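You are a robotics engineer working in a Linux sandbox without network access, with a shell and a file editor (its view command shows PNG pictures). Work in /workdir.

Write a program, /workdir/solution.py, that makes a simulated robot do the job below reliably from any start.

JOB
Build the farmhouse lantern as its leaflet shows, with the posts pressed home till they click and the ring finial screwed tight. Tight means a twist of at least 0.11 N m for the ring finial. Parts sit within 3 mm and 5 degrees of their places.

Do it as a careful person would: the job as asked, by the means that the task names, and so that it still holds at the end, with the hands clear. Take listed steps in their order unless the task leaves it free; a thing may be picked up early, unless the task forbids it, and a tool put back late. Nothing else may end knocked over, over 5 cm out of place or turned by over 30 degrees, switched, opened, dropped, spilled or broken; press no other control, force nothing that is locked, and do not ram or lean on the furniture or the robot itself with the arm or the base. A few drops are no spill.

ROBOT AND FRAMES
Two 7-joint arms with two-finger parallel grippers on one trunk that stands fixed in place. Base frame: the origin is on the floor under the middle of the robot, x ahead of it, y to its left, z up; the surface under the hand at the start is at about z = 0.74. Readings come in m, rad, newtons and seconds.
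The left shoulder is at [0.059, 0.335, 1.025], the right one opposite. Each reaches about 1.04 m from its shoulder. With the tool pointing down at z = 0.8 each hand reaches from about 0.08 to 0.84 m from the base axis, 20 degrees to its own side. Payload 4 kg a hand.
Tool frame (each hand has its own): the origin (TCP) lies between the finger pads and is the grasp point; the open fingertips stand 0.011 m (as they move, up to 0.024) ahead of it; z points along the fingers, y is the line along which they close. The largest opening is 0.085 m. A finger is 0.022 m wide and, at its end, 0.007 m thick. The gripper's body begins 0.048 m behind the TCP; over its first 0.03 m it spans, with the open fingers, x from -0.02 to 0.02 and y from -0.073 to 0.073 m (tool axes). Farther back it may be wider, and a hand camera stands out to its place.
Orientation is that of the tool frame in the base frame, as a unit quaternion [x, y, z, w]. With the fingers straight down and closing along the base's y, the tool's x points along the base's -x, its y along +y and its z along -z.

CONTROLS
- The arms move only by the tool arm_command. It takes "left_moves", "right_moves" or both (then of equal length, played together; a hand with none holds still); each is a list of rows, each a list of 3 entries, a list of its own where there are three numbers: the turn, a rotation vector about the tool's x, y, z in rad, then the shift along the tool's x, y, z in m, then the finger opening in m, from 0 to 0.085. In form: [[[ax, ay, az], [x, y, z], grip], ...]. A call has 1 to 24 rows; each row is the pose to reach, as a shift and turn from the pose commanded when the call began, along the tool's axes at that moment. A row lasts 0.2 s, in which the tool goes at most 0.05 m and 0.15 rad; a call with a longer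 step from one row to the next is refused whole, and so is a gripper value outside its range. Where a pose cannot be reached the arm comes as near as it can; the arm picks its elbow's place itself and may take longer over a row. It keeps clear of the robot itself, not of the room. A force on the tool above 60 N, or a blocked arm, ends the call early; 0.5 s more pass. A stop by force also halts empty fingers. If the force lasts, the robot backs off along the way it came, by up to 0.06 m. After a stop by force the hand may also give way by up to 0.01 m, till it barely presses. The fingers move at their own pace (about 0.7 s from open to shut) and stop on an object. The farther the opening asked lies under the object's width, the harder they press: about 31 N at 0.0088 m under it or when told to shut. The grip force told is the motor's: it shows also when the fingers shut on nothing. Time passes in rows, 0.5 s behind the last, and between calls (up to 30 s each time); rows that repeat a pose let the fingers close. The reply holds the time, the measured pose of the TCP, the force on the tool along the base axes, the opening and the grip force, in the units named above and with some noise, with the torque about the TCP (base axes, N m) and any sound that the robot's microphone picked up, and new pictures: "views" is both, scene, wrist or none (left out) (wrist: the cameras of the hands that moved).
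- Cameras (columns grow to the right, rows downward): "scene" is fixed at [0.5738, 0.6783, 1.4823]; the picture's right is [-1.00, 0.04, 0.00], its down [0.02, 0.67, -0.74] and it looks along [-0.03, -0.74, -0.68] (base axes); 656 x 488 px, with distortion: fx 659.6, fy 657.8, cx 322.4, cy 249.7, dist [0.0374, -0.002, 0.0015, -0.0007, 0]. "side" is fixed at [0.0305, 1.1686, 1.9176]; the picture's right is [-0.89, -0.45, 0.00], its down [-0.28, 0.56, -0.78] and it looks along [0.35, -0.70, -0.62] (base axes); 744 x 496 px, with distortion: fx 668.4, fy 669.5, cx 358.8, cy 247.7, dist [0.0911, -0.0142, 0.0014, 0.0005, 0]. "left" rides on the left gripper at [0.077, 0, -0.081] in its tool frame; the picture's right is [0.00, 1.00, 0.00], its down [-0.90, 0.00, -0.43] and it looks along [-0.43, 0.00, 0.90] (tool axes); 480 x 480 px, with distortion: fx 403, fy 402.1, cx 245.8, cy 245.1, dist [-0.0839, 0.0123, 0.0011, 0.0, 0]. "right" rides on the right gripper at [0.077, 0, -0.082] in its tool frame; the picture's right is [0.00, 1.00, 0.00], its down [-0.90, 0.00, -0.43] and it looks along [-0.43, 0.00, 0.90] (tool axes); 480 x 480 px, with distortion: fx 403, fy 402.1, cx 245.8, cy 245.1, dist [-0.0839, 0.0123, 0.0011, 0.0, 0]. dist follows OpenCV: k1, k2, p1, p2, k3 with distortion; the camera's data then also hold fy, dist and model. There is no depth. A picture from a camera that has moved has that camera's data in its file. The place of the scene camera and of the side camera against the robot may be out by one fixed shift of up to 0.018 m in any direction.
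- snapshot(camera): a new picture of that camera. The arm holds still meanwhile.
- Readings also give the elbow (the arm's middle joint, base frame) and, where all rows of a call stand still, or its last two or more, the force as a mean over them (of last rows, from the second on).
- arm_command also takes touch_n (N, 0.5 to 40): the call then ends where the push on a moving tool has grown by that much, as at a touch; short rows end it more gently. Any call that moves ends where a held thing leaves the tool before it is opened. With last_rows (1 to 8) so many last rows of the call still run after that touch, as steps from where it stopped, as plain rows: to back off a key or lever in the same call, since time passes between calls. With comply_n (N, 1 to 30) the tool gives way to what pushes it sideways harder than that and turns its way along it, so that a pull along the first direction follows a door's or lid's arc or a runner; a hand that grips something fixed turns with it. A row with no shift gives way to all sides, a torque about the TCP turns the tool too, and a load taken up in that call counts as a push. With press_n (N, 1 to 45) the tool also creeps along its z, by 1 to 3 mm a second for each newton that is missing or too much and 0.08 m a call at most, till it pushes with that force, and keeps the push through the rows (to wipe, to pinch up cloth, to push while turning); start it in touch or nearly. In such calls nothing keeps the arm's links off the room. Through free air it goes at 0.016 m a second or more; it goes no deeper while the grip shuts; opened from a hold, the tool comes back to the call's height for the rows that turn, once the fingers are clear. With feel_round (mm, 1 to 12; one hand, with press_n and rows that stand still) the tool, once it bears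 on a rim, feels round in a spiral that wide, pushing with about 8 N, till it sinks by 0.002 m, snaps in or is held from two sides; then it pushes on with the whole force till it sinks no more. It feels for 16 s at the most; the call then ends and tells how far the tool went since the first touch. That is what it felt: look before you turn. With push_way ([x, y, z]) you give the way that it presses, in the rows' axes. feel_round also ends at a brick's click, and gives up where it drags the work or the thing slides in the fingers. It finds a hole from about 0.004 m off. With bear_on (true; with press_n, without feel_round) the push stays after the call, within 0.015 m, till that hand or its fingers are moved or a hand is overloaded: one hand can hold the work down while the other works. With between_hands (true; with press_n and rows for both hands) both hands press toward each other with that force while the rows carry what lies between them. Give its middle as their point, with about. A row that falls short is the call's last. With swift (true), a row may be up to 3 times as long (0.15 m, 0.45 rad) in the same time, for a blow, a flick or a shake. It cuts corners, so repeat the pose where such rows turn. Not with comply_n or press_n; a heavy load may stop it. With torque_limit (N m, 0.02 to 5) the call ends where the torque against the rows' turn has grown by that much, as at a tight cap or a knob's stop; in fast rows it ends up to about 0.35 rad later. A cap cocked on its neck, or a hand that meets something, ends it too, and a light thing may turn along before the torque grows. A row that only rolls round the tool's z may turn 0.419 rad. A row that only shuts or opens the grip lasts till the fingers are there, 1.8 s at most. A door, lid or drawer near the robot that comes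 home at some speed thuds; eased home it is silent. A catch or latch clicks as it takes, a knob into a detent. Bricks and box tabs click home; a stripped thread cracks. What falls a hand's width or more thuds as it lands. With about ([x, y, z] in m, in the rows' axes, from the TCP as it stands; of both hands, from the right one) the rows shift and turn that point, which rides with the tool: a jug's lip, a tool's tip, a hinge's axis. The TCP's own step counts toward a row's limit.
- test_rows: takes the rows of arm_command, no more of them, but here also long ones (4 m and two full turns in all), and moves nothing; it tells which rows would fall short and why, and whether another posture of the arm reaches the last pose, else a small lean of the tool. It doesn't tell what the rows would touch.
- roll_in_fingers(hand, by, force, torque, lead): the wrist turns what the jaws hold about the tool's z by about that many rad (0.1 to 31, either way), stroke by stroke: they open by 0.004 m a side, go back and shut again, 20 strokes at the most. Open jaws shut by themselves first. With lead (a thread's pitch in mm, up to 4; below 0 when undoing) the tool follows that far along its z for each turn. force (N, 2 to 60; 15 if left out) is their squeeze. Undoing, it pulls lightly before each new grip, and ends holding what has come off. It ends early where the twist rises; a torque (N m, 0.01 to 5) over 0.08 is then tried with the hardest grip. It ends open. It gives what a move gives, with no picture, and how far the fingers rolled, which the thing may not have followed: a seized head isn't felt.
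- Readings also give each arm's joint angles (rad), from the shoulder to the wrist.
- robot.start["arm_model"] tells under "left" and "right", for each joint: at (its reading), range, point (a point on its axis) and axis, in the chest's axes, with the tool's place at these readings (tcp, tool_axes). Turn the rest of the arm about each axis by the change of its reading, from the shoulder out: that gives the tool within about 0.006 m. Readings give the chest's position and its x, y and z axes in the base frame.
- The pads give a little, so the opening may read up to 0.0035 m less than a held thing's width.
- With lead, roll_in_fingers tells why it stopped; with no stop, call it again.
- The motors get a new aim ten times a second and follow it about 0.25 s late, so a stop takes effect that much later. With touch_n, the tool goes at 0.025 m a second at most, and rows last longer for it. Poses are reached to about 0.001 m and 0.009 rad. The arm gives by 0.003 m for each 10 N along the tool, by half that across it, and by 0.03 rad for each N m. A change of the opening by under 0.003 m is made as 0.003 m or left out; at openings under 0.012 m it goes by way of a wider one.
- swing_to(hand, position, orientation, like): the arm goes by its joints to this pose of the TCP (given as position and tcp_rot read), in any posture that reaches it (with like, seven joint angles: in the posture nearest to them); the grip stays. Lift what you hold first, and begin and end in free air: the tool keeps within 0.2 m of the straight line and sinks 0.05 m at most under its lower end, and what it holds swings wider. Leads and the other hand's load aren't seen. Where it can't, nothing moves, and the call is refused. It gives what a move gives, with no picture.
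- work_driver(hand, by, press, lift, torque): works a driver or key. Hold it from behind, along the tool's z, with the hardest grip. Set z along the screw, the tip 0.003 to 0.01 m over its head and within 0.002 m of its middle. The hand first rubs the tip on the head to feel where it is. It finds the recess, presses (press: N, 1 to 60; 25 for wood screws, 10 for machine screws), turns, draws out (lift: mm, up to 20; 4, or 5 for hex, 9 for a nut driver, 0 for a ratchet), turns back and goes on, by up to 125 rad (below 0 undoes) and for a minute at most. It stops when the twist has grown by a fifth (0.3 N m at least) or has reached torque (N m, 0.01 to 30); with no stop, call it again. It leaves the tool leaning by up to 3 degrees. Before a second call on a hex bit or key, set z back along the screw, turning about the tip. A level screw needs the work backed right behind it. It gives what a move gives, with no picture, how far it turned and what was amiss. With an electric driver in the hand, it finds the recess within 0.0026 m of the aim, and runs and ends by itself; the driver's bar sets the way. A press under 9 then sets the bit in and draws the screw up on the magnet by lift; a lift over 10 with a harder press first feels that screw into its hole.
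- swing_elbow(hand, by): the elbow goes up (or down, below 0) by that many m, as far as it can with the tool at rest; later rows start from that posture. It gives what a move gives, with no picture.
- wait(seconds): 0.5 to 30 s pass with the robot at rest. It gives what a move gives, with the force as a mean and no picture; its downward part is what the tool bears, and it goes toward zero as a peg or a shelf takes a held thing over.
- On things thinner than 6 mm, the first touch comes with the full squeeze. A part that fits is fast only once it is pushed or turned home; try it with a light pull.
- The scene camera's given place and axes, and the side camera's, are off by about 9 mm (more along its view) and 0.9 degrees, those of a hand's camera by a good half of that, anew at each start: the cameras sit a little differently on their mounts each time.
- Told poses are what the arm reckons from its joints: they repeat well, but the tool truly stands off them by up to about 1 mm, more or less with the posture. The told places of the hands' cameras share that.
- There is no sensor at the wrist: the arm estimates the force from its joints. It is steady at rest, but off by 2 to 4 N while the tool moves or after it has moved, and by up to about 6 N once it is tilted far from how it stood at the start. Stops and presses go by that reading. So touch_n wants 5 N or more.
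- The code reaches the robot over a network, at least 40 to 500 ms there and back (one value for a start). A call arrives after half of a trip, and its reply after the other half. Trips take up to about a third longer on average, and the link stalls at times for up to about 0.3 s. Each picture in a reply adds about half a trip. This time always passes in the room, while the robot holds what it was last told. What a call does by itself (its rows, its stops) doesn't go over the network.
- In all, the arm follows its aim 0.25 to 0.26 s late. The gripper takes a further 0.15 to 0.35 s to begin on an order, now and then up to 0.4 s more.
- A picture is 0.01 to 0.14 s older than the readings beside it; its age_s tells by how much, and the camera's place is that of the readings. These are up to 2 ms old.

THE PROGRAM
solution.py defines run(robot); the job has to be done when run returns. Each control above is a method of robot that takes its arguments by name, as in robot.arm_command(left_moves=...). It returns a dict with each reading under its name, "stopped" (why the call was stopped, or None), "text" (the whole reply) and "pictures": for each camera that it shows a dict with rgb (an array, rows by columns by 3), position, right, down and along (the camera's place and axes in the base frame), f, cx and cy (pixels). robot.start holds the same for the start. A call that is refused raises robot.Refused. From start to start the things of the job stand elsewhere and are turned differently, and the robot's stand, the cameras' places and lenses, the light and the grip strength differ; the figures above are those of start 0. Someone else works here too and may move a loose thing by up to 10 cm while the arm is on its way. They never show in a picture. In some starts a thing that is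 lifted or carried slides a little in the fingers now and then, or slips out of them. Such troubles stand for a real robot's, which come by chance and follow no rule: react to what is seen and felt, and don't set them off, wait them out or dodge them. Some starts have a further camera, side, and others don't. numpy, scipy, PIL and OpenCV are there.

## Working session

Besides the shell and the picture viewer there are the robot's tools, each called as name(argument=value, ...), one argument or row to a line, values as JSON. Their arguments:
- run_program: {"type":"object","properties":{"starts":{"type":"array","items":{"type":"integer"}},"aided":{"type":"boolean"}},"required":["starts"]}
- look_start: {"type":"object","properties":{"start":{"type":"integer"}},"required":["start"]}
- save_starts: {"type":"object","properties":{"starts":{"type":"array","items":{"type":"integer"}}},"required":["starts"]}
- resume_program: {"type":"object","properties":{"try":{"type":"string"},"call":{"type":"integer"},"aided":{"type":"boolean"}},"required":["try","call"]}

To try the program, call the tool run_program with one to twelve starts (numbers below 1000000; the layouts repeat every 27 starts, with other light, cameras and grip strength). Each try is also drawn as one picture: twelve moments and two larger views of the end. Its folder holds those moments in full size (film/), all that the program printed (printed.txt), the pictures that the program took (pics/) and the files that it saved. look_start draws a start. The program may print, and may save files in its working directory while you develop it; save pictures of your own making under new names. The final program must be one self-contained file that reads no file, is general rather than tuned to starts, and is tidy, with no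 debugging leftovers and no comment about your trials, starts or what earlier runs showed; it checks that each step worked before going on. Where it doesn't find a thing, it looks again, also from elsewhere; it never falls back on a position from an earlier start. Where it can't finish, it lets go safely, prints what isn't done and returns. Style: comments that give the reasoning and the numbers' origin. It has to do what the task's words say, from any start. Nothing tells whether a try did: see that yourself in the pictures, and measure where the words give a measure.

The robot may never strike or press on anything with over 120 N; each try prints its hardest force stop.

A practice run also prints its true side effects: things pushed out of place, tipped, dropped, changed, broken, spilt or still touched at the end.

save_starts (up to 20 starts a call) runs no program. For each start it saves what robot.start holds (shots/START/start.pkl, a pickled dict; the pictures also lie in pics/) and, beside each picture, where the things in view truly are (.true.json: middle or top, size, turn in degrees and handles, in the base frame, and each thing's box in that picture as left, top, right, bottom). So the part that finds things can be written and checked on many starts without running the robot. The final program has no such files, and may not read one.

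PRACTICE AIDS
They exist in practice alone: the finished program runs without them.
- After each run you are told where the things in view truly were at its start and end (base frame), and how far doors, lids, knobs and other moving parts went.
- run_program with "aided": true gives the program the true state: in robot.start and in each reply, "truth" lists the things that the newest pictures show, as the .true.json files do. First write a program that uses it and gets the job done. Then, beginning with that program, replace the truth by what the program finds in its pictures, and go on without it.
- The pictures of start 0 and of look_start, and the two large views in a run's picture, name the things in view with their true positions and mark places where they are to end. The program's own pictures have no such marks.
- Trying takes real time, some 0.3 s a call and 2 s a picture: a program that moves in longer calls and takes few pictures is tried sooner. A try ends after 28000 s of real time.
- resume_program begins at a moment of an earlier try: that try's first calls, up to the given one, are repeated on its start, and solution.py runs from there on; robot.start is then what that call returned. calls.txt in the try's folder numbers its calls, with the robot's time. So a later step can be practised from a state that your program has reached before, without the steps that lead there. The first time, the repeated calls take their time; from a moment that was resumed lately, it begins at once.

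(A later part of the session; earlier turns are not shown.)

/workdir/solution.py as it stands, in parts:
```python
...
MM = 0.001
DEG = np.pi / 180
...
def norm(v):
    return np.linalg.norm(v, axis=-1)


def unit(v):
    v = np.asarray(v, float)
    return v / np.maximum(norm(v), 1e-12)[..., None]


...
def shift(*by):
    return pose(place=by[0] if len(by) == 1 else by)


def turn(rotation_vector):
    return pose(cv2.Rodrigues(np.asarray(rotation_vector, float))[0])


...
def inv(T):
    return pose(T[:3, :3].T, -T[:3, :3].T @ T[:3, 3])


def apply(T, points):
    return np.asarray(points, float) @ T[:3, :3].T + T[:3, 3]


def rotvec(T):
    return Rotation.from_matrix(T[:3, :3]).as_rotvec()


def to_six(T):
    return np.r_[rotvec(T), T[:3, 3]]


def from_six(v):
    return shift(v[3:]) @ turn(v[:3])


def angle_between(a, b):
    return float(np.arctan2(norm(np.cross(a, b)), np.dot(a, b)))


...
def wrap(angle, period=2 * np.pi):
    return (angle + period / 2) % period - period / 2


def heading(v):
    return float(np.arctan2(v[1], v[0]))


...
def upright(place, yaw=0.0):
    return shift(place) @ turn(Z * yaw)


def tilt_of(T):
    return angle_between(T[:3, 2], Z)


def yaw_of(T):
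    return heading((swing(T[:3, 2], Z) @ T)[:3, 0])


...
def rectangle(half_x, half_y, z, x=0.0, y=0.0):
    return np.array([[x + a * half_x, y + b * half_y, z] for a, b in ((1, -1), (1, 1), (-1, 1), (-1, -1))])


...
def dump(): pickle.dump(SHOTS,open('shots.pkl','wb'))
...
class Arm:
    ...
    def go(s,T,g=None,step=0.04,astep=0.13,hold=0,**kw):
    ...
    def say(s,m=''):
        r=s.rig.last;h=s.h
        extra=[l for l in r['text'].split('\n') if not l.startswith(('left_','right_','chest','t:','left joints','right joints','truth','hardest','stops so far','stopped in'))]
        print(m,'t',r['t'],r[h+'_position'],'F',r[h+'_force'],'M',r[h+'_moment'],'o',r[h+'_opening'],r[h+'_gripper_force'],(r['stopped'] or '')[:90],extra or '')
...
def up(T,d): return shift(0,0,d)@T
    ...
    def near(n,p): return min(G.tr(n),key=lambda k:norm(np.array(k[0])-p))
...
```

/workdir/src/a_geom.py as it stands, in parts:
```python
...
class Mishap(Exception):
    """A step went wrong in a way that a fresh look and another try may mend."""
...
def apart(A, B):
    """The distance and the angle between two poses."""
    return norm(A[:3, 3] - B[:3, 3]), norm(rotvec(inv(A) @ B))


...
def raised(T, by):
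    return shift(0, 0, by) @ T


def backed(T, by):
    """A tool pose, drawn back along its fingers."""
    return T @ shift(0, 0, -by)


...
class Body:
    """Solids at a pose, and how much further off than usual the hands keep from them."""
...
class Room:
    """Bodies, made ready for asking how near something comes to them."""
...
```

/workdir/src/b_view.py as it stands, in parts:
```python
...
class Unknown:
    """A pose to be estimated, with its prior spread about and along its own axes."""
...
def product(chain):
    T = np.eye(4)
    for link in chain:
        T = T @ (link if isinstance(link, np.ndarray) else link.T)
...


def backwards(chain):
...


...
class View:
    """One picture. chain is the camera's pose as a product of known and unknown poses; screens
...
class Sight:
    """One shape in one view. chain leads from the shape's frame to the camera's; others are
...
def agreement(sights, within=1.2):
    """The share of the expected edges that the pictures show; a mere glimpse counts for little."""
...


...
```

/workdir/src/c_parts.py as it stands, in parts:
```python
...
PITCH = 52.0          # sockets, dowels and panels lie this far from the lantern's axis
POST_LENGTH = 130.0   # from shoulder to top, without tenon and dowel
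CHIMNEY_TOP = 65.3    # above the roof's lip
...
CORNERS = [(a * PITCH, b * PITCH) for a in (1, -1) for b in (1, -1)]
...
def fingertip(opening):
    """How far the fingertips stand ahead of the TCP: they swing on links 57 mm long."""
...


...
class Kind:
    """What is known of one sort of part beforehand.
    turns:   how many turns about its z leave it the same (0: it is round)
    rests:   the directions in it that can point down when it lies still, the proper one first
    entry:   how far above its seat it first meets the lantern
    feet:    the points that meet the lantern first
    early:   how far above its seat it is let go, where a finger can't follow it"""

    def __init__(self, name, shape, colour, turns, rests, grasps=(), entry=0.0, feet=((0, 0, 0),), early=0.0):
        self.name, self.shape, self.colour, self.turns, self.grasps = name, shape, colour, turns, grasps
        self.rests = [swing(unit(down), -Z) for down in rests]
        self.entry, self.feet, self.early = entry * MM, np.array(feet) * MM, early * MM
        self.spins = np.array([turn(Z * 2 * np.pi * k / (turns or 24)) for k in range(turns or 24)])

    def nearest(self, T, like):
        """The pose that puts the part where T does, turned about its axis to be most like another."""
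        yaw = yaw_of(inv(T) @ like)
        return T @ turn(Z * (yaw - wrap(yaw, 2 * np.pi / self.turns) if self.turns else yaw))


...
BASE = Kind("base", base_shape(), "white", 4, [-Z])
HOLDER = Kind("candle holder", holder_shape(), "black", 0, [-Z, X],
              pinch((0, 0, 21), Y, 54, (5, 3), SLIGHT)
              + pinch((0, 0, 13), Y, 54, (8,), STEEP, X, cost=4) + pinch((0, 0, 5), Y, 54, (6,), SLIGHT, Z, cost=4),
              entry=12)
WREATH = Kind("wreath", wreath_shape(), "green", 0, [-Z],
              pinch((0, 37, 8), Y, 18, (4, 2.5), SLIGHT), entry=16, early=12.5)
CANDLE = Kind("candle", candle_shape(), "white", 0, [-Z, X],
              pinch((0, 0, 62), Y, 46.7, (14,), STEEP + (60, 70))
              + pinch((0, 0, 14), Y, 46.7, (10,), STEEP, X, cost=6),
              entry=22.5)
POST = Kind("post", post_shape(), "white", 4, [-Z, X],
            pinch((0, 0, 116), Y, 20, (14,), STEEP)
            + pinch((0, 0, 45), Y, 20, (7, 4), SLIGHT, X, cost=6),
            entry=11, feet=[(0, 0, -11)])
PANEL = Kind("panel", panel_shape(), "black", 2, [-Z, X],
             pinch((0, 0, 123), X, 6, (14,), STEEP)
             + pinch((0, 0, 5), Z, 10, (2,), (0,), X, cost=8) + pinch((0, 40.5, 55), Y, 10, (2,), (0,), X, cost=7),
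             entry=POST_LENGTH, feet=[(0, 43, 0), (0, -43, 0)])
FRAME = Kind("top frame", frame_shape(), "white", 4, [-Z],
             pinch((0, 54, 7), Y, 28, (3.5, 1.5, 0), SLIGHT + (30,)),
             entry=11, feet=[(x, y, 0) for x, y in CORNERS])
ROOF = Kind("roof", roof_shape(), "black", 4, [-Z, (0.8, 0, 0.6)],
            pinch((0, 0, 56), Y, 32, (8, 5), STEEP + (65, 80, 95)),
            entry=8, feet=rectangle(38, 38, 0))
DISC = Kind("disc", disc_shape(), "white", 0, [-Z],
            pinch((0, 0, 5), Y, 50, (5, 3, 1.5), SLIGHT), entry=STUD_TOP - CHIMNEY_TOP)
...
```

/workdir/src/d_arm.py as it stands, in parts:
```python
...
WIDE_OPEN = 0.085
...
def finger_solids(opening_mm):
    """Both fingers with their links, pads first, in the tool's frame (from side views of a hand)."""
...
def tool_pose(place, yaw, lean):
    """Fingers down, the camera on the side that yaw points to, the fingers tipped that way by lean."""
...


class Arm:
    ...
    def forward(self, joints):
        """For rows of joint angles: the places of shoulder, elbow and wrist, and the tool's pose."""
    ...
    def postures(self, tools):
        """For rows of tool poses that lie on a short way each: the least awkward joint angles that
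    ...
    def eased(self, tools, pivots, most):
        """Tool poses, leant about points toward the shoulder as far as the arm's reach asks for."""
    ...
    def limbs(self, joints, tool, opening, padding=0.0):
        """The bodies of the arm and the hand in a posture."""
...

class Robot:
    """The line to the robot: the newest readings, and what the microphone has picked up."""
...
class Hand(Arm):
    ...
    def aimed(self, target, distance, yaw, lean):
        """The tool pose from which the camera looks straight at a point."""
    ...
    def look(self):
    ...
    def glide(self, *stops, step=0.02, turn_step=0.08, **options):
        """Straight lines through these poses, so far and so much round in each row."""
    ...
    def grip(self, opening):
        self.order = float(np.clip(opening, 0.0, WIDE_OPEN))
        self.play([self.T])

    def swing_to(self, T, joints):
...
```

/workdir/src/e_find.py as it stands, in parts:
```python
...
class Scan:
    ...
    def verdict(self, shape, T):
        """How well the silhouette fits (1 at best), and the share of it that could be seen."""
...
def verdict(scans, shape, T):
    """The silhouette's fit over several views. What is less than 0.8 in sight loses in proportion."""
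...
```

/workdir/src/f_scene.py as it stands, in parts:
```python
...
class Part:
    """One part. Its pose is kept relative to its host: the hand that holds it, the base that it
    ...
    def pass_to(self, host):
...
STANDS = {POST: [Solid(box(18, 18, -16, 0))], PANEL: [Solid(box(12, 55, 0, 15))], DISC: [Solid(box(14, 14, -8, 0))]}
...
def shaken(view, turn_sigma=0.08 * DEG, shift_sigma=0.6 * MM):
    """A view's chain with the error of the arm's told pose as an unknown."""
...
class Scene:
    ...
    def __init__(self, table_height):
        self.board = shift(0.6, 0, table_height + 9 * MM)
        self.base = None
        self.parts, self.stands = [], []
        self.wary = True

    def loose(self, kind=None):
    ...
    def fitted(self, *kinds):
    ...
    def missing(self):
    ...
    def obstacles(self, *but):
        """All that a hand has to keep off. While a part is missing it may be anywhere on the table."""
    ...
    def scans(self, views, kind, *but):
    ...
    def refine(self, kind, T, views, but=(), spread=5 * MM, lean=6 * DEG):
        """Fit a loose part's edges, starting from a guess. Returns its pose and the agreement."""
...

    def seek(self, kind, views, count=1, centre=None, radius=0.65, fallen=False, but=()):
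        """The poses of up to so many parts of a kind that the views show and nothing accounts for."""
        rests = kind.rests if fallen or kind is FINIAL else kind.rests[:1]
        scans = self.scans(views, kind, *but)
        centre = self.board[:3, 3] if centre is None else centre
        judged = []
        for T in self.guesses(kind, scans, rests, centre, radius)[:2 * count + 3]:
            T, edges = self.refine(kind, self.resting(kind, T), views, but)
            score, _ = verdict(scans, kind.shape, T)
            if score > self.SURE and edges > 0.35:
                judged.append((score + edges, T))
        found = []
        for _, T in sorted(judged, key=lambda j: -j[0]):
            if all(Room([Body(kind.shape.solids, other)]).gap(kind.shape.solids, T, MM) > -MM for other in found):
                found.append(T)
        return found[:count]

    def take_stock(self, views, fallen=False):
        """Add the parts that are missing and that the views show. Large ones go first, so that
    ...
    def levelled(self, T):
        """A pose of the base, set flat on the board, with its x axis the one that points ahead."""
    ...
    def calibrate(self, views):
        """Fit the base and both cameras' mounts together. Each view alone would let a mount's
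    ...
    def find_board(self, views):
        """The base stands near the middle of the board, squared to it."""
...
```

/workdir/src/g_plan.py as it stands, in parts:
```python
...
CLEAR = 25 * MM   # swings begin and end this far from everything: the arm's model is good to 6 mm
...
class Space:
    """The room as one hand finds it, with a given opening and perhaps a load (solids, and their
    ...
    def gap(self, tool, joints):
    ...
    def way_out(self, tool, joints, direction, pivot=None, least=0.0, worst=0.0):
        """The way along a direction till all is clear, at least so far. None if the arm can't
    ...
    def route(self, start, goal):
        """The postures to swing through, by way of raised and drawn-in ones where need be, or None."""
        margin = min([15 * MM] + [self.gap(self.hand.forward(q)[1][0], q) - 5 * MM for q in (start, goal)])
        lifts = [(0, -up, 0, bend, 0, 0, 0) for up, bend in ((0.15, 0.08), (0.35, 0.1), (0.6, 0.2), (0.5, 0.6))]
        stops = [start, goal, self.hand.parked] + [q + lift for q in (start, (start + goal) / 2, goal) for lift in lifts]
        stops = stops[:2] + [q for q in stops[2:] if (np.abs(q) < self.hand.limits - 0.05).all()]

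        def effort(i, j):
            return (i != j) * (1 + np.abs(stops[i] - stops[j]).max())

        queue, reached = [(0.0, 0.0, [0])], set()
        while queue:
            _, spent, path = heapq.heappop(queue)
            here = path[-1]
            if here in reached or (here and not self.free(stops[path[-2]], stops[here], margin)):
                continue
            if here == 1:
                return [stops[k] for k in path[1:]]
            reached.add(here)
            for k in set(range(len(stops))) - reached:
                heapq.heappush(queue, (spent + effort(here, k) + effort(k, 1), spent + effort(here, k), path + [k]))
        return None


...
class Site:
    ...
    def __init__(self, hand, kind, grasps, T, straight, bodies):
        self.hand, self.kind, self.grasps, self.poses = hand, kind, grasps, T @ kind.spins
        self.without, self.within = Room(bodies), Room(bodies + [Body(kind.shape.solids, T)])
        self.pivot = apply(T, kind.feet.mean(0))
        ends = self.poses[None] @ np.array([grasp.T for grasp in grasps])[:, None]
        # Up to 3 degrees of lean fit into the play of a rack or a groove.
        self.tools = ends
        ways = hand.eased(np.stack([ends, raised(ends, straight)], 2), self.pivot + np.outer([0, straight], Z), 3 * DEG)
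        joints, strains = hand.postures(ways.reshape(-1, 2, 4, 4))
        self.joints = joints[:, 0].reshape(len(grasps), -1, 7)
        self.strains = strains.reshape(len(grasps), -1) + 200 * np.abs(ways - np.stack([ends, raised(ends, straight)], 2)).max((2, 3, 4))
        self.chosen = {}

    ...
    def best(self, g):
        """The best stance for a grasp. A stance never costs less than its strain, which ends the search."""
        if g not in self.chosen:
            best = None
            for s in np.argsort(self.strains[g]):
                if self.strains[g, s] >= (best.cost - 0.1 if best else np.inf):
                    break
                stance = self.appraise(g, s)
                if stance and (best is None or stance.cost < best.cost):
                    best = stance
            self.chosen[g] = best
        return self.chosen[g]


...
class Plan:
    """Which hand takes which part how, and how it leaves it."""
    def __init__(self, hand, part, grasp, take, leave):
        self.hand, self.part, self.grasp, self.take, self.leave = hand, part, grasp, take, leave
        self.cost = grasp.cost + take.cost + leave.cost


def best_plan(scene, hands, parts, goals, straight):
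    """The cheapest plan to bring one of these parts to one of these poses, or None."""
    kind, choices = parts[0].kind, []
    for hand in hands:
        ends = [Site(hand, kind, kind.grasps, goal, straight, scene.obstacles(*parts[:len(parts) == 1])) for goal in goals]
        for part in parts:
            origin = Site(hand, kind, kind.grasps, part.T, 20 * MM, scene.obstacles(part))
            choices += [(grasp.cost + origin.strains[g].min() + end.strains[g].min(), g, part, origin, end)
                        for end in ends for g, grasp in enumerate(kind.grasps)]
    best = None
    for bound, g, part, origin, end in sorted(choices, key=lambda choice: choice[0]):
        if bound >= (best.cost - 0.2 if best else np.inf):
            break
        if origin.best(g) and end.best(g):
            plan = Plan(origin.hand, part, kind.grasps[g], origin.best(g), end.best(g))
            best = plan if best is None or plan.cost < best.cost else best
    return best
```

```bash
cd /workdir; python3 - <<'E'
p='src/g_plan.py'; s=open(p).read()
s=s.replace('''        margin = min([15 * MM] + [self.gap(self.hand.forward(q)[1][0], q) - 5 * MM for q in (start, goal)])
''','''        first, last = (self.gap(self.hand.forward(q)[1][0], q) for q in (start, goal))
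        if last < 14 * MM:
            return None
        margin = min(15 * MM, first - 5 * MM, last - 5 * MM)
''')
s=s.replace('''        ends = self.poses[None] @ np.array([grasp.T for grasp in grasps])[:, None]
        # Up to 3 degrees of lean fit into the play of a rack or a groove.
        self.tools = ends
        ways = hand.eased(np.stack([ends, raised(ends, straight)], 2), self.pivot + np.outer([0, straight], Z), 3 * DEG)
        joints, strains = hand.postures(ways.reshape(-1, 2, 4, 4))
        self.joints = joints[:, 0].reshape(len(grasps), -1, 7)
        self.strains = strains.reshape(len(grasps), -1) + 200 * np.abs(ways - np.stack([ends, raised(ends, straight)], 2)).max((2, 3, 4))
''','''        self.tools = self.poses[None] @ np.array([grasp.T for grasp in grasps])[:, None]
        ways = np.stack([self.tools, raised(self.tools, straight)], 2)
        # At full stretch, up to 3 degrees of lean fit into the play of a rack or a groove.
        leant = hand.eased(ways, self.pivot + np.outer([0, straight], Z), 3 * DEG)
        joints, strains = hand.postures(leant.reshape(-1, 2, 4, 4))
        self.joints = joints[:, 0].reshape(len(grasps), -1, 7)
        self.strains = strains.reshape(len(grasps), -1) + 2 * np.abs(leant - ways).max((2, 3, 4)) / DEG
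''')
s=s.replace('''            choices += [(grasp.cost + origin.strains[g].min() + end.strains[g].min(), g, part, origin, end)
                        for end in ends for g, grasp in enumerate(kind.grasps)]
    best = None
    for bound, g, part, origin, end in sorted(choices, key=lambda choice: choice[0]):
        if bound >= (best.cost - 0.2 if best else np.inf):
            break
        if origin.best(g) and end.best(g):
            plan = Plan(origin.hand, part, kind.grasps[g], origin.best(g), end.best(g))
            best = plan if best is None or plan.cost < best.cost else best
    return best
''','''            # A hand that reaches across the lantern is in the other's way.
            crossing = 2.0 * ((part.T[1, 3] - scene.base.T[1, 3]) * hand.side < -0.08)
            choices += [(crossing + grasp.cost, origin.strains[g].min() + end.strains[g].min(), g, part, origin, end)
                        for end in ends for g, grasp in enumerate(kind.grasps)]
    best, least = None, np.inf
    for cost, strain, g, part, origin, end in sorted(choices, key=lambda choice: choice[0] + choice[1]):
        if cost + strain >= least - 0.2:
            break
        take = origin.best(g)
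        leave = take and end.best(g)
        if leave and cost + take.cost + leave.cost < least:
            best, least = Plan(origin.hand, part, kind.grasps[g], take, leave), cost + take.cost + leave.cost
    return best
''')
s=s.replace('''        self.cost = grasp.cost + take.cost + leave.cost
''','')
s=s.replace('''            for s in np.argsort(self.strains[g]):
                if self.strains[g, s] >= (best.cost - 0.1 if best else np.inf):
                    break
''','''            for tried, s in enumerate(np.argsort(self.strains[g])):
                if self.strains[g, s] >= (best.cost - 0.1 * tried if best else np.inf):
                    break
''')
s=s.replace('''"""The best stance for a grasp. A stance never costs less than its strain, which ends the search."""''','''"""A good stance for a grasp. None costs less than its strain, which ends the search."""''')
open(p,'w').write(s)

p='src/c_parts.py'; s=open(p).read()
s=s.replace('''    early:   how far above its seat it is let go, where a finger can't follow it"""

    def __init__(self, name, shape, colour, turns, rests, grasps=(), entry=0.0, feet=((0, 0, 0),), early=0.0):
''','''    early:   how far above its seat it is let go, where a finger can't follow it
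    play:    how far it can sit off the middle of its seat"""

    def __init__(self, name, shape, colour, turns, rests, grasps=(), entry=0.0, feet=((0, 0, 0),), early=0.0, play=0.5):
''')
s=s.replace('''        self.entry, self.feet, self.early = entry * MM, np.array(feet) * MM, early * MM
''','''        self.entry, self.feet, self.early, self.play = entry * MM, np.array(feet) * MM, early * MM, play * MM
''')
s=s.replace("              entry=12)","              entry=12, play=0.8)").replace("entry=16, early=12.5)","entry=16, early=12.5, play=2)").replace("entry=11, feet=[(0, 0, -11)])","entry=11, feet=[(0, 0, -11)], play=0.3)").replace("entry=8, feet=rectangle(38, 38, 0))","entry=8, feet=rectangle(38, 38, 0), play=1.2)")
open(p,'w').write(s)
E
cat > src/h_align.py <<'E'


# ------------------------------------------------------------------------------------------
# Measuring a part against the lantern
# ------------------------------------------------------------------------------------------

class Seat:
    """Where a part belongs: at an offset from the part that carries it."""

    def __init__(self, kind, anchor, offset):
        self.kind, self.anchor, self.offset = kind, anchor, offset

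    @property
    def T(self):
        return self.anchor.T @ self.offset

    def error(self, T):
        """A part's pose, counted from this seat."""
        return inv(self.kind.nearest(self.T, T)) @ T


class Gauge:
    """Fits a part and the lantern together to the pictures of both hands. Each camera then
    measures the one against the other, so that errors in its own pose all but cancel, and the
    second camera supplies the depth that the first one lacks."""

    def __init__(self, scene, seat, part, chain):
        self.scene, self.seat, self.part = scene, seat, part
        self.base = Unknown(scene.levelled(scene.base.T), [0.1 * DEG, 0.1 * DEG, 2 * DEG], [3 * MM, 3 * MM, 1.5 * MM])
        self.chains = {scene.base: [self.base]}
        for other in scene.fitted(POST, FRAME, seat.anchor.kind):
            if other is not part:
                play = other.kind.play
                sigmas = [0.1 * DEG, 0.1 * DEG, play / (50 * MM)], [play, play, 0.3 * MM]
                self.chains[other] = [self.base, other.local, Unknown(np.eye(4), *sigmas)]
        self.seat_chain = self.chains[seat.anchor] + [seat.offset]
        self.chains[part] = chain or self.seat_chain + [Unknown(np.eye(4), 3 * DEG, 3 * MM)]

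    def sights(self, views, only=None):
        """The sights of each part. The first view's told pose sets the frame."""
        eyes = [backwards(views[0].chain)] + [backwards(shaken(view, 0.15 * DEG, 1.2 * MM)) for view in views[1:]]
        bodies = {part: Body(part.kind.shape.solids, product(self.chains.get(part, [part.T]))) for part in self.scene.parts}
        return {part: [Sight(view, part.kind.shape, eye + chain, [body for p, body in bodies.items() if p is not part])
                       for view, eye in zip(views, eyes)]
                for part, chain in self.chains.items() if only is None or part in only}

    def doubt(self, views):
        """How well these views would tell the part's feet from where they have to go."""
        shown = self.sights(views, [self.part, self.seat.anchor] + self.scene.fitted(POST))
        return doubt(sum(shown.values(), []), backwards(self.seat_chain) + self.chains[self.part], self.part.kind.feet)

    def measure(self, views, reaches):
        """Fit, and tell how well the part and the lantern agree with the pictures."""
        shown = self.sights(views)
        fit(sum(shown.values(), []), reaches)
        own = shown.pop(self.part)
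        self.agreement, self.lantern = agreement(own), agreement(sum(shown.values(), []))
        return self

    def adopt(self):
        """Take the result over into the scene."""
        self.scene.base.local = self.base.T
        for part, chain in self.chains.items():
            if part.host is self.scene.base:
                part.local = upright([*product(chain[1:])[:2, 3], part.local[2, 3]], yaw_of(product(chain[1:])))
        self.part.local = product(self.chains[self.part][1 if self.part.host else 0:])
E
cat > src/i_work.py <<'E'


# ------------------------------------------------------------------------------------------
# Getting about, looking round, taking and leaving parts
# ------------------------------------------------------------------------------------------

TOUCH = 6   # N; the force estimate wanders by up to 4 N in a move


class Worker:
    """Both hands and what they know of the table."""

    def __init__(self, robot):
        self.line = Robot(robot)
        self.hands = self.left, self.right = self.line.hands
        self.scene = Scene(table_height=0.74)

    # -- moving --

    def space(self, hand, others=None, opening=None):
        """The room of a hand. others stands for the other arm, if that is not to be taken as it is."""
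        load = hand.load and Body(hand.load.kind.shape.solids, hand.load.local)
        bodies = self.scene.obstacles(hand.load) + (hand.other.bodies(20 * MM) if others is None else others)
        return Space(hand, Room(bodies), hand.opening if opening is None else opening, load)

    def get_clear(self, hand):
        """Draw a hand out of a tight place: straight up with a load, else as best it goes."""
        space = self.space(hand, others=[])
        if space.gap(hand.T, hand.joints) > CLEAR - 5 * MM:
            return
        back = -hand.T[:3, 2]
        pivot = apply(hand.load.T, hand.load.kind.feet.mean(0)) if hand.load else None
        ways = [space.way_out(hand.T, hand.joints, direction, pivot, worst=-np.inf)
                for direction in ([Z] if hand.load else [back, Z, unit(back + Z)])]
        way = max(filter(None, ways), key=lambda way: way.gap, default=None)
        hand.play(way.tools[1:] if way else [raised(hand.T, k * 10 * MM) for k in range(1, 9)])

    def travel(self, hand, tool, joints, make_room=True):
        """Bring a hand to a pose in the clear, parking the other one if that is in the way."""
        self.get_clear(hand)
        route = self.space(hand).route(hand.joints, joints)
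        if route is None and make_room:
            self.park(hand.other)
            route = self.space(hand).route(hand.joints, joints)
        if route is None:
            raise Mishap(f"the {hand.name} hand has no clear way")
        if len(route) == 1 and np.abs(joints - hand.joints).max() < 0.25:
            hand.glide(tool)
            return
        for via in route[:-1]:
            hand.swing_to(hand.forward(via)[1][0], via)
        hand.swing_to(tool, joints)

    def park(self, hand):
        if np.abs(hand.joints - hand.parked).max() > 0.1:
            self.travel(hand, hand.forward(hand.parked)[1][0], hand.parked, make_room=False)

    @staticmethod
    def reachable(hand, tools, costs):
        """Those of the poses that a hand reaches, with their joint angles and whole cost, cheapest first."""
        joints, strains = hand.postures(np.array(tools)[:, None])
        costs = strains + costs + 0.15 * np.abs(joints[:, 0] - hand.joints).max(1)
        return [(costs[k], tools[k], joints[k, 0]) for k in np.argsort(costs) if np.isfinite(costs[k])]

    # -- looking round --

    def see(self, target, distance=0.45, yaw=0, lean=25, hand=None):
        """A view of a point from about this side, by default with the free hand on its side; [] if there is none."""
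        hand = hand or (self.left if target[1] > self.scene.board[1, 3] + 0.05 else self.right)
        hand = hand.other if hand.load else hand
        changes = np.array([(d, y, n) for d in (0, 1, 2) for y in (-2, -1, 0, 1, 2) for n in (-1, 0, 1, 2)])
        tools = [hand.aimed(target, distance + 0.05 * d, (yaw + 20 * y) * DEG, (lean + 10 * n) * DEG) for d, y, n in changes]
        space = self.space(hand, others=[], opening=WIDE_OPEN)
        for _, tool, joints in self.reachable(hand, tools, (changes ** 2).sum(1)):
            if space.gap(tool, joints) >= CLEAR:
                self.get_clear(hand)
                hand.grip(WIDE_OPEN)
                self.travel(hand, tool, joints)
                return [hand.look()]
        return []

    def sweeps(self, near=None):
        """Views of the table, a few at a time, each lot from other sides than the last. The cameras
        take in 0.5 m from a height of 0.45 m."""
        if near is not None:
            yield self.see(np.array([*near[:2], self.scene.board[2, 3]]), 0.4)
        for x, yaw, lean in ((0, 0, 25), (-0.12, 40, 35), (0.08, -40, 45)):
            yield sum((self.see(apply(self.scene.board, (x, y, 0)), 0.45, yaw, lean) for y in (-0.32, -0.05, 0.25)), [])

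    def find_base(self, views):
        scene = self.scene
        found = scene.seek(BASE, views, but=[p for p in scene.parts if scene.base in (p, p.host)])
        if found and scene.base is None:
            scene.base = Part(BASE, found[0])
            scene.parts.append(scene.base)
        elif found:
            scene.base.local = scene.levelled(found[0])
        return bool(found)

    def survey(self):
        """Find the base, calibrate the cameras on it, and find the other parts."""
        scene = self.scene
        views = [hand.view(hand.lens) for hand in self.hands]
        wide = next((lot for lot in self.sweeps() if self.find_base(lot)), None)
        if wide is None:
            raise Mishap("the base is not to be seen")
        for hand in self.hands[::-1]:
            for yaw, lean in ((-70, 55), (20, 10)):
                views += self.see(scene.base.T[:3, 3], 0.33, hand.side * yaw, lean, hand)
        if scene.calibrate(wide + views) < 0.5:
            raise Mishap("the views of the base disagree")
        scene.find_board(wide + views)
        scene.take_stock(wide)
        self.search()
        scene.stands = [Body(STANDS[p.kind], p.T) for p in scene.loose() if p.kind in STANDS and tilt_of(p.T) < 5 * DEG]

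    def search(self, near=None):
        """Look for the missing parts, from more and more sides."""
        views = []
        sweeps = self.sweeps(near)
        while self.scene.missing() and (lot := next(sweeps, None)) is not None:
            views += lot
            self.scene.take_stock(views, fallen=True)
        self.scene.wary = bool(self.scene.missing())

    def lose(self, part, why):
        """Strike a part from the scene, to be looked for again."""
        self.scene.parts.remove(part)
        self.scene.last_seen = part.middle
        if part.host in self.hands:
            part.host.load = None
        raise Mishap(why)

    def check_on(self, part, view):
        """Bring a loose part's pose up to date, and make sure that the others in view lie as they did."""
        scene = self.scene
        T, edges = scene.refine(part.kind, part.T, [view], [part], spread=2.5 * MM, lean=2 * DEG)
        if edges < 0.35:
            self.lose(part, f"the {part.kind.name} is no longer where it was")
        part.local = T
        for other in scene.loose():
            if other is not part and scene.gone(other, view):
                self.lose(other, f"the {other.kind.name} is no longer where it was")

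    # -- taking --

    def approach(self, plan):
        self.get_clear(plan.hand)
        plan.hand.grip(plan.take.opening)
        self.travel(plan.hand, plan.take.back.tools[-1], plan.take.back.joints)

    def take(self, plan):
        """Close in on a part, looking again on the way, since someone may move it. Then lift it."""
        hand, part, grasp = plan.hand, plan.part, plan.grasp
        part.local = plan.take.T

        def tool():
            return hand.eased(part.kind.nearest(part.T, plan.take.T) @ grasp.T, part.T[:3, 3], 3 * DEG)

        for back in (42 * MM, 0, 0):
            self.check_on(part, hand.look())
            if apart(hand.T, backed(tool(), back))[0] > 1 * MM and hand.glide(backed(tool(), back), step=5 * MM, touch_n=TOUCH + 2):
                self.lose(part, f"the fingers met something on the way to the {part.kind.name}")
        hand.grip(0.0)
        if not grasp.width - 3.5 * MM < hand.opening < grasp.width + 3 * MM:
            hand.grip(plan.take.opening)
            self.lose(part, f"the fingers didn't shut on the {part.kind.name}")
        # The pads have centred and squared the part; along them it stays where it was.
        off = to_six(inv(hand.T) @ part.kind.nearest(part.T, plan.take.T) @ grasp.T)
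        part.host, part.local, part.width = hand, from_six(off * [0, 1, 0, 1, 0, 1]) @ inv(grasp.T), hand.opening
        hand.load = part
        self.get_clear(hand)

    # -- setting in --

    def viewpoint(self, plan, seat, ways):
        """Where the free hand sees best how the part meets its seat, out of the way of these moves."""
        hand, observer, kind = plan.hand, plan.hand.other, seat.kind
        passing = [body for way in ways for T in way.tools[::6] + way.tools[-1:]
                   for body in hand.limbs(way.joints, T, plan.leave.opening, 20 * MM)]
        passing += [Body(kind.shape.solids, T @ inv(plan.grasp.T)) for T in plan.leave.up.tools[::5]]
        space = self.space(observer, passing, WIDE_OPEN)
        over = raised(plan.leave.T, kind.entry - kind.early + 3 * MM)
        target, held = apply(over, kind.feet.mean(0)), over @ plan.grasp.T
        screens = hand.limbs(plan.leave.up.joints, held, plan.grasp.width)
        own = View(hand.lens, [held, hand.mount], [Body(finger_solids(int(plan.grasp.width / MM)), held)])
        gauge = Gauge(self.scene, seat, plan.part, [held, Unknown(np.eye(4), *self.SLIP), inv(plan.grasp.T)])
        tools = [observer.aimed(target, distance, yaw * DEG, lean * DEG)
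                 for distance in (0.2, 0.27) for yaw in range(-120, 121, 20) for lean in (55, 75, 95)]
        best, least = None, np.inf
        for cost, tool, joints in self.reachable(observer, [observer.T] + tools, np.r_[-0.5, np.zeros(len(tools))]):
            if cost < min(least, 6) and space.gap(tool, joints) >= CLEAR:
                side = View(observer.lens, [tool, observer.mount], screens + [Body(finger_solids(85), tool)])
                cost += (gauge.doubt([own, side]) / (0.1 * MM)) ** 2
                if cost < least:
                    best, least = (tool, joints), cost
        return best

    def watch(self, plan, seat, ways):
        """Post the free hand beside the seat. False if it can't stand anywhere."""
        observer = plan.hand.other
        viewpoint = self.viewpoint(plan, seat, ways)
        if viewpoint is None:
            self.park(observer)
        elif apart(viewpoint[0], observer.T)[0] > 2 * MM:
            self.get_clear(observer)
            observer.grip(WIDE_OPEN)
            self.travel(observer, *viewpoint)
        return viewpoint is not None

    SLIP = [1 * DEG, 4 * DEG, 1 * DEG], [3 * MM, 0.6 * MM, 4 * MM]   # the pads leave three ways to slide

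    def align(self, part, seat, first):
        """Measure how a held part sits in the fingers, and where its seat is."""
        hand = part.host
        views = [hand.look(), hand.other.look()]

        def gauge(guess, reaches):
            chain = [views[0].chain[0], guess, Unknown(np.eye(4), *self.SLIP), part.local]
            return Gauge(self.scene, seat, part, chain).measure(views, reaches)

        best = gauge(np.eye(4), np.geomspace(8 if first else 4, 1.5, 7))
        if best.lantern < 0.45:
            self.scene.base_in_doubt = True
            raise Mishap("the lantern is no longer where it was")
        if best.agreement < 0.4:
            raise Mishap(f"the {part.kind.name} isn't in the fingers as it was")
        best.adopt()

    def holding(self, part, seat, height):
        """The tool pose that holds a part so high over its seat."""
        goal = raised(part.kind.nearest(seat.T, part.T), height)
        return part.host.eased(goal @ inv(part.local), apply(goal, part.kind.feet.mean(0)), 20 * DEG)

    def height(self, part, seat):
        return seat.error(part.T)[2, 3]

    def steady(self, part, seat, height):
        """Moves land up to 0.5 mm off, but the readings tell by how much; so correct till it is right."""
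        for _ in range(4):
            goal = self.holding(part, seat, height)
            if norm((apply(goal @ part.local, part.kind.feet) - apply(part.T, part.kind.feet))[:, :2]).max() < 0.15 * MM:
                break
            part.host.glide(goal, step=2 * MM)

    def sink(self, part, seat):
        """Lower a part that is over its seat till it touches. True if that was at the seat."""
        hand, kind = part.host, part.kind
        for height, step in ((kind.entry - 3 * MM, 1 * MM), (3 * MM, 5 * MM), (-4 * MM, 1 * MM)):
            height = max(height, kind.early or height)
            now = self.height(part, seat)
            stops = [self.holding(part, seat, h) for h in np.linspace(now, height, int(max(now - height, 0) / step + 1.9))[1:]]
            if hand.play(stops, touch_n=TOUCH):
                break
        return self.height(part, seat) < kind.early + 2.2 * MM

    def insert(self, part, seat):
        hand, over = part.host, part.kind.entry + 3 * MM
        self.align(part, seat, first=True)
        for attempt in range(4):
            if hand.glide(self.holding(part, seat, over), step=5 * MM, touch_n=TOUCH + 2) and not attempt:
                raise Mishap(f"the {part.kind.name} met something over its seat")
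            self.align(part, seat, first=bool(attempt))
            self.steady(part, seat, over - 1 * MM)
            if self.sink(part, seat):
                return
        raise Mishap(f"the {part.kind.name} doesn't go in")

    def let_go(self, hand, opening):
        """Open, and draw back along the fingers."""
        hand.load.pass_to(None)
        hand.load = None
        hand.grip(opening)
        self.get_clear(hand)

    def confirm(self, part, seat, hand):
        """Look whether a part that was let go sits right, and count it as fitted if so."""
        part.local = part.kind.nearest(seat.T, part.T)
        seat = Seat(seat.kind, seat.anchor, inv(seat.anchor.T) @ part.local)
        gauge = Gauge(self.scene, seat, part, None).measure([hand.look(), hand.other.look()], np.geomspace(6, 1.5, 7))
        if gauge.agreement < 0.35:
            self.lose(part, f"the {part.kind.name} isn't at its seat")
        gauge.adopt()
        error = seat.error(part.T)
        if norm(error[:3, 3]) > 2.8 * MM or norm(rotvec(error)) > 4.5 * DEG:
            raise Mishap(f"the {part.kind.name} doesn't sit right")
        offset = np.clip(error[:3, 3], -part.kind.play, part.kind.play) * [1, 1, 0]
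        part.host, part.local = self.scene.base, inv(self.scene.base.T) @ seat.T @ upright(offset, yaw_of(error))
E
cat > src/j_job.py <<'E'


# ------------------------------------------------------------------------------------------
# The leaflet's steps
# ------------------------------------------------------------------------------------------

class Unfinished(Exception):
    """A step has failed too often."""


class Builder(Worker):
    TRIES = 6

    def persist(self, what, step, *arguments):
        """Do a step; after a mishap put things in order and try again."""
        for attempt in range(self.TRIES):
            try:
                if attempt:
                    self.recover()
                result = step(*arguments)
                print(f"done: {what}")
                return result
            except Mishap as mishap:
                print(f"{what}: {mishap}")
        raise Unfinished(what)

    def recover(self):
        scene = self.scene
        for hand in self.hands:
            if hand.load and hand.opening < hand.load.width - 4.5 * MM:
                scene.last_seen = hand.load.middle
                scene.parts.remove(hand.load)
                hand.load = None
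        scene.wary = scene.base is None or bool(scene.missing())
        for hand in self.hands:
            self.get_clear(hand)
        if scene.base is not None:
            self.search(scene.last_seen)

    def bring(self, seat):
        """Fetch a part and hold it over its seat, with the other hand looking on."""
        kind = seat.kind
        goal, straight = raised(seat.T, kind.early), kind.entry - kind.early + 3 * MM
        held = [hand for hand in self.hands if hand.load]
        if held:
            plan = self.plan
        else:
            plan = self.plan = self.scene.loose(kind) and best_plan(self.scene, self.hands, self.scene.loose(kind), [goal], straight)
            if not plan:
                raise Mishap(f"no {kind.name} lies where a hand can take it")
            self.approach(plan)
            self.watch(plan, seat, [plan.take.back, plan.take.up, plan.leave.up, plan.leave.back])
            self.take(plan)
        self.travel(plan.hand, plan.leave.up.tools[-1], plan.leave.up.joints)
        if np.abs(plan.hand.other.joints - plan.hand.other.parked).max() < 0.1:
            self.watch(plan, seat, [plan.leave.up, plan.leave.back])
        return plan

    def install(self, seat):
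        plan = self.bring(seat)
        self.insert(plan.part, seat)
        self.let_go(plan.hand, plan.leave.opening)
        self.confirm(plan.part, seat, plan.hand)
        return plan.part

    def press_home(self, post, clicks):
        """A post slides in the fingers before its catch takes, so push on its dowel with shut fingers."""
        top = apply(post.T, (POST_LENGTH + 11) * MM * Z)
        turns = np.array([(yaw, lean) for yaw in range(-90, 91, 15) for lean in (0, 7, 14, 21)])
        tools = [backed(tool_pose(top + 3 * MM * Z, yaw * DEG, lean * DEG), fingertip(0)) for yaw, lean in turns]
        choices = [(cost + 2 * (hand is not self.plan.hand), tool, joints, hand) for hand in self.hands
                   for cost, tool, joints in self.reachable(hand, tools, (turns[:, 1] / 15) ** 2)]
        for _, tool, joints, hand in sorted(choices, key=lambda choice: choice[0]):
            way = self.space(hand, [], 0.0).way_out(tool, joints, Z)
            if way:
                break
        else:
            raise Mishap("no hand reaches the post's top")
        hand.grip(0.0)
        self.travel(hand, way.tools[-1], way.joints)
        hand.glide(tool, step=5 * MM, touch_n=TOUCH)
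        hand.glide(raised(tool, -8 * MM), step=1 * MM, touch_n=TOUCH)
        for force in (26, 38):
            if self.line.clicks == clicks:
                hand.play([hand.T] * 8, press_n=force, push_way=(-hand.T[2, :3]).tolist())
        hand.play(way.tools)
        if self.line.clicks == clicks:
            raise Mishap("the post doesn't click")

    def fit_part(self, what, kind, anchor, offset):
        return self.persist(what, self.install, Seat(kind, anchor, offset))

    def build(self):
        self.persist("finding the parts", self.survey)
        base = self.scene.base
        holder = self.fit_part("candle holder", HOLDER, base, shift(-12 * MM * Z))
        self.fit_part("wreath", WREATH, holder, shift(12 * MM * Z))
        self.fit_part("candle", CANDLE, holder, shift(3.5 * MM * Z))
        # Far ones first, so that no hand has to reach over what stands already.
        for number, (x, y) in enumerate(CORNERS, 1):
            clicks = self.line.clicks
            post = self.fit_part(f"post {number}", POST, base, shift(x * MM, y * MM, 0))
            self.persist(f"pressing post {number} home", self.press_home, post, clicks)
        for number, side in enumerate((0, -90, 90, 180), 1):
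            self.fit_part(f"panel {number}", PANEL, base, turn(side * DEG * Z) @ shift(PITCH * MM * X))
        frame = self.fit_part("top frame", FRAME, base, shift(POST_LENGTH * MM * Z))
        roof = self.fit_part("roof", ROOF, frame, shift(4 * MM * Z))
        self.fit_part("disc", DISC, roof, shift(CHIMNEY_TOP * MM * Z))


def run(robot):
    builder = Builder(robot)
    try:
        builder.build()
    except Unfinished as step:
        print(f"Not done: {step} and the steps after it.")
E
python3 - <<'E'
p='/workdir/src/f_scene.py'; s=open(p).read()
s=s.replace('''        self.wary = True
''','''        self.wary, self.last_seen, self.base_in_doubt = True, None, False
''')
s=s.replace('''    def seek(self, kind,''','''    def gone(self, part, view):
        """Whether a view shows plainly that a part is not where it was."""
        score, share = verdict(self.scans([view], part.kind, part), part.kind.shape, part.T)
        return share > 0.6 and score < 0.2 and self.refine(part.kind, part.T, [view], [part], 2 * MM, 2 * DEG)[1] < 0.3

    def seek(self, kind,''')
open(p,'w').write(s)
p='/workdir/src/d_arm.py'; s=open(p).read()
s=s.replace('''        self.order = float(np.clip(opening, 0.0, WIDE_OPEN))
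        self.play([self.T])
''','''        if abs(opening - self.order) > 1e-4:
            self.order = float(np.clip(opening, 0.0, WIDE_OPEN))
            self.play([self.T])
''')
open(p,'w').write(s)
E
cat > dev/wrap.py <<'E'


# ---- development wrapper: records replies, logs inner results ----
import pickle as _pk, time as _tm, traceback as _tb, builtins as _bi
np.set_printoptions(precision=2, suppress=True, linewidth=200)
_LOG = []; _STATE = {'t': 0, 'n': 0, 'truth': {}, 'pic': 0}
def _six(T): s = to_six(T); return np.r_[s[:3] / DEG, s[3:] / MM]
def print(*a): _bi.print(f"[{_STATE['n']} {_STATE['t']:.0f}s]", *a)
_TRUE = {'base':'lantern base','candle holder':'candle holder','wreath':'boxwood candle ring','candle':'pillar candle','post':'corner post','panel':'cross panel','top frame':'top frame','roof':'lantern roof','disc':'roof disc','ring finial':'ring finial'}
def _vs(kind, T):
    L = _STATE['truth'].get(_TRUE[kind.name])
    if not L: return ''
    c = apply(T, kind.shape.middle); t = min(L, key=lambda t: norm(np.array(t['centre']) - c))
    return f"vs truth {np.round((c - t['centre']) * 1000, 1)} tilt {tilt_of(T) / DEG:.1f}/{t['tilt']}"
class _Rec:
    def __init__(s, robot):
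        s._r = robot; s.start = robot.start; s.Refused = robot.Refused; s._keep('start', {}, robot.start)
    def _keep(s, name, kw, r):
        _STATE['t'] = r.get('t', _STATE['t'])
        if 'truth' in r:
            t = r['truth']; t = t['things'] if isinstance(t, dict) else t; seen = {}
            for k in t: seen.setdefault(k['name'], []).append(k)
            _STATE['truth'] = seen
        c = dict(r)
        c['pictures'] = {n: {**p, 'rgb': cv2.imencode('.png', p['rgb'], [cv2.IMWRITE_PNG_COMPRESSION, 1])[1]} for n, p in (r.get('pictures') or {}).items()}
        _LOG.append((name, kw, c))
    def __getattr__(s, name):
        def f(**kw):
            _STATE['n'] += 1
            try: r = getattr(s._r, name)(**kw)
            except s.Refused as e:
                _LOG.append((name, kw, str(e))); raise
            s._keep(name, kw, r)
            odd = [l for l in r['text'].split('\n') if l.startswith('heard') or 'reach' in l]
            if r.get('stopped') or odd:
                h = kw.get('hand') or ('left' if 'left_moves' in kw else 'right')
                print('    ', name, h, (r.get('stopped') or '')[:50], odd or '', 'F', r.get(h + '_force'))
            return r
        return f
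def _after(cls, name, say):
    old = getattr(cls, name)
    def new(self, *a, **k):
        t = _tm.process_time(); r = old(self, *a, **k); m = say(self, r, _tm.process_time() - t, *a, **k)
        if m: print('    ', name, m)
        return r
    setattr(cls, name, new)
def _desc(T): return f"lean {angle_between(T[:3,2],-Z)/DEG:.0f} cam {heading(T[:3,0])/DEG:.0f} at {T[:3,3]}"
_after(Scene, 'calibrate', lambda s, r, t, v: f"{r:.2f} {_vs(BASE, s.base.T)} yaw {yaw_of(s.base.T)/DEG:.2f}")
_after(Scene, 'seek', lambda s, r, t, kind, *a, **k: f"{kind.name} {len(r)} {t:.1f}s " + '; '.join(_vs(kind, T) for T in r))
_after(Scene, 'refine', lambda s, r, t, kind, T, v, but=(), spread=None, lean=None: spread and f"{kind.name} edges {r[1]:.2f} moved {_six(inv(T) @ r[0])} {_vs(kind, r[0])}")
_after(Gauge, 'measure', lambda s, r, t, v, re: f"{s.part.kind.name} agree {s.agreement:.2f} lantern {s.lantern:.2f} own {_six(s.chains[s.part][-2 if s.part.host else -1].T)} base {_six(inv(s.scene.base.T) @ s.base.T)} {t:.1f}s")
def _feet(p, seat):
    G = p.kind.nearest(seat.T, p.T); d = (apply(p.T, p.kind.feet) - apply(G, p.kind.feet)) * 1000
    return f"feet {d[np.argmax(norm(d[:, :2]))]} turn {rotvec(inv(G) @ p.T) / DEG}"
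_after(Worker, 'align', lambda s, r, t, p, seat, **k: _feet(p, seat) + ' ' + _vs(p.kind, p.T))
_after(Worker, 'steady', lambda s, r, t, p, seat, h: _feet(p, seat))
_after(Worker, 'sink', lambda s, r, t, p, seat: f"{r} " + _feet(p, seat))
_after(Worker, 'viewpoint', lambda s, r, t, plan, *a: f"{plan.hand.other.name} {_desc(r[0]) if r else None} {t:.1f}s")
_after(Worker, 'approach', lambda s, r, t, plan: f"{plan.hand.name} take {_desc(plan.take.back.tools[0])} | leave {_desc(plan.leave.back.tools[0])}")
_after(Worker, 'take', lambda s, r, t, plan: f"width {plan.part.width * 1000:.1f} in hand {_six(plan.part.local @ plan.grasp.T)}")
_after(Hand, 'swing_to', lambda s, r, t, T, q: (np.abs(s.joints - q).max() > 0.25 or apart(s.T, T)[0] > 0.003) and f"{s.name} posture off {s.joints - q} pose {_six(inv(T) @ s.T)}")
_run = run
def run(robot):
    try: _run(_Rec(robot))
    except Exception: _bi.print(_tb.format_exc())
    finally:
        if not getattr(robot, 'offline', False): _pk.dump(_LOG, open('log.pkl', 'wb'))
E
cat > build.sh <<'E'
#!/bin/bash
# build.sh [dev [extra files]]: joins the modules into solution.py
cd /workdir
cat src/[a-z]_*.py > tmp/new.py
if [ "$1" = dev ]; then shift; cat dev/wrap.py "$@" >> tmp/new.py; fi
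python3 -m py_compile tmp/new.py && cp tmp/new.py solution.py && wc -l solution.py
E
chmod +x build.sh; ./build.sh dev; python3 -m pyflakes solution.py 2>&1 | head
```

```text
2004 solution.py
python3.13: No module named pyflakes
```

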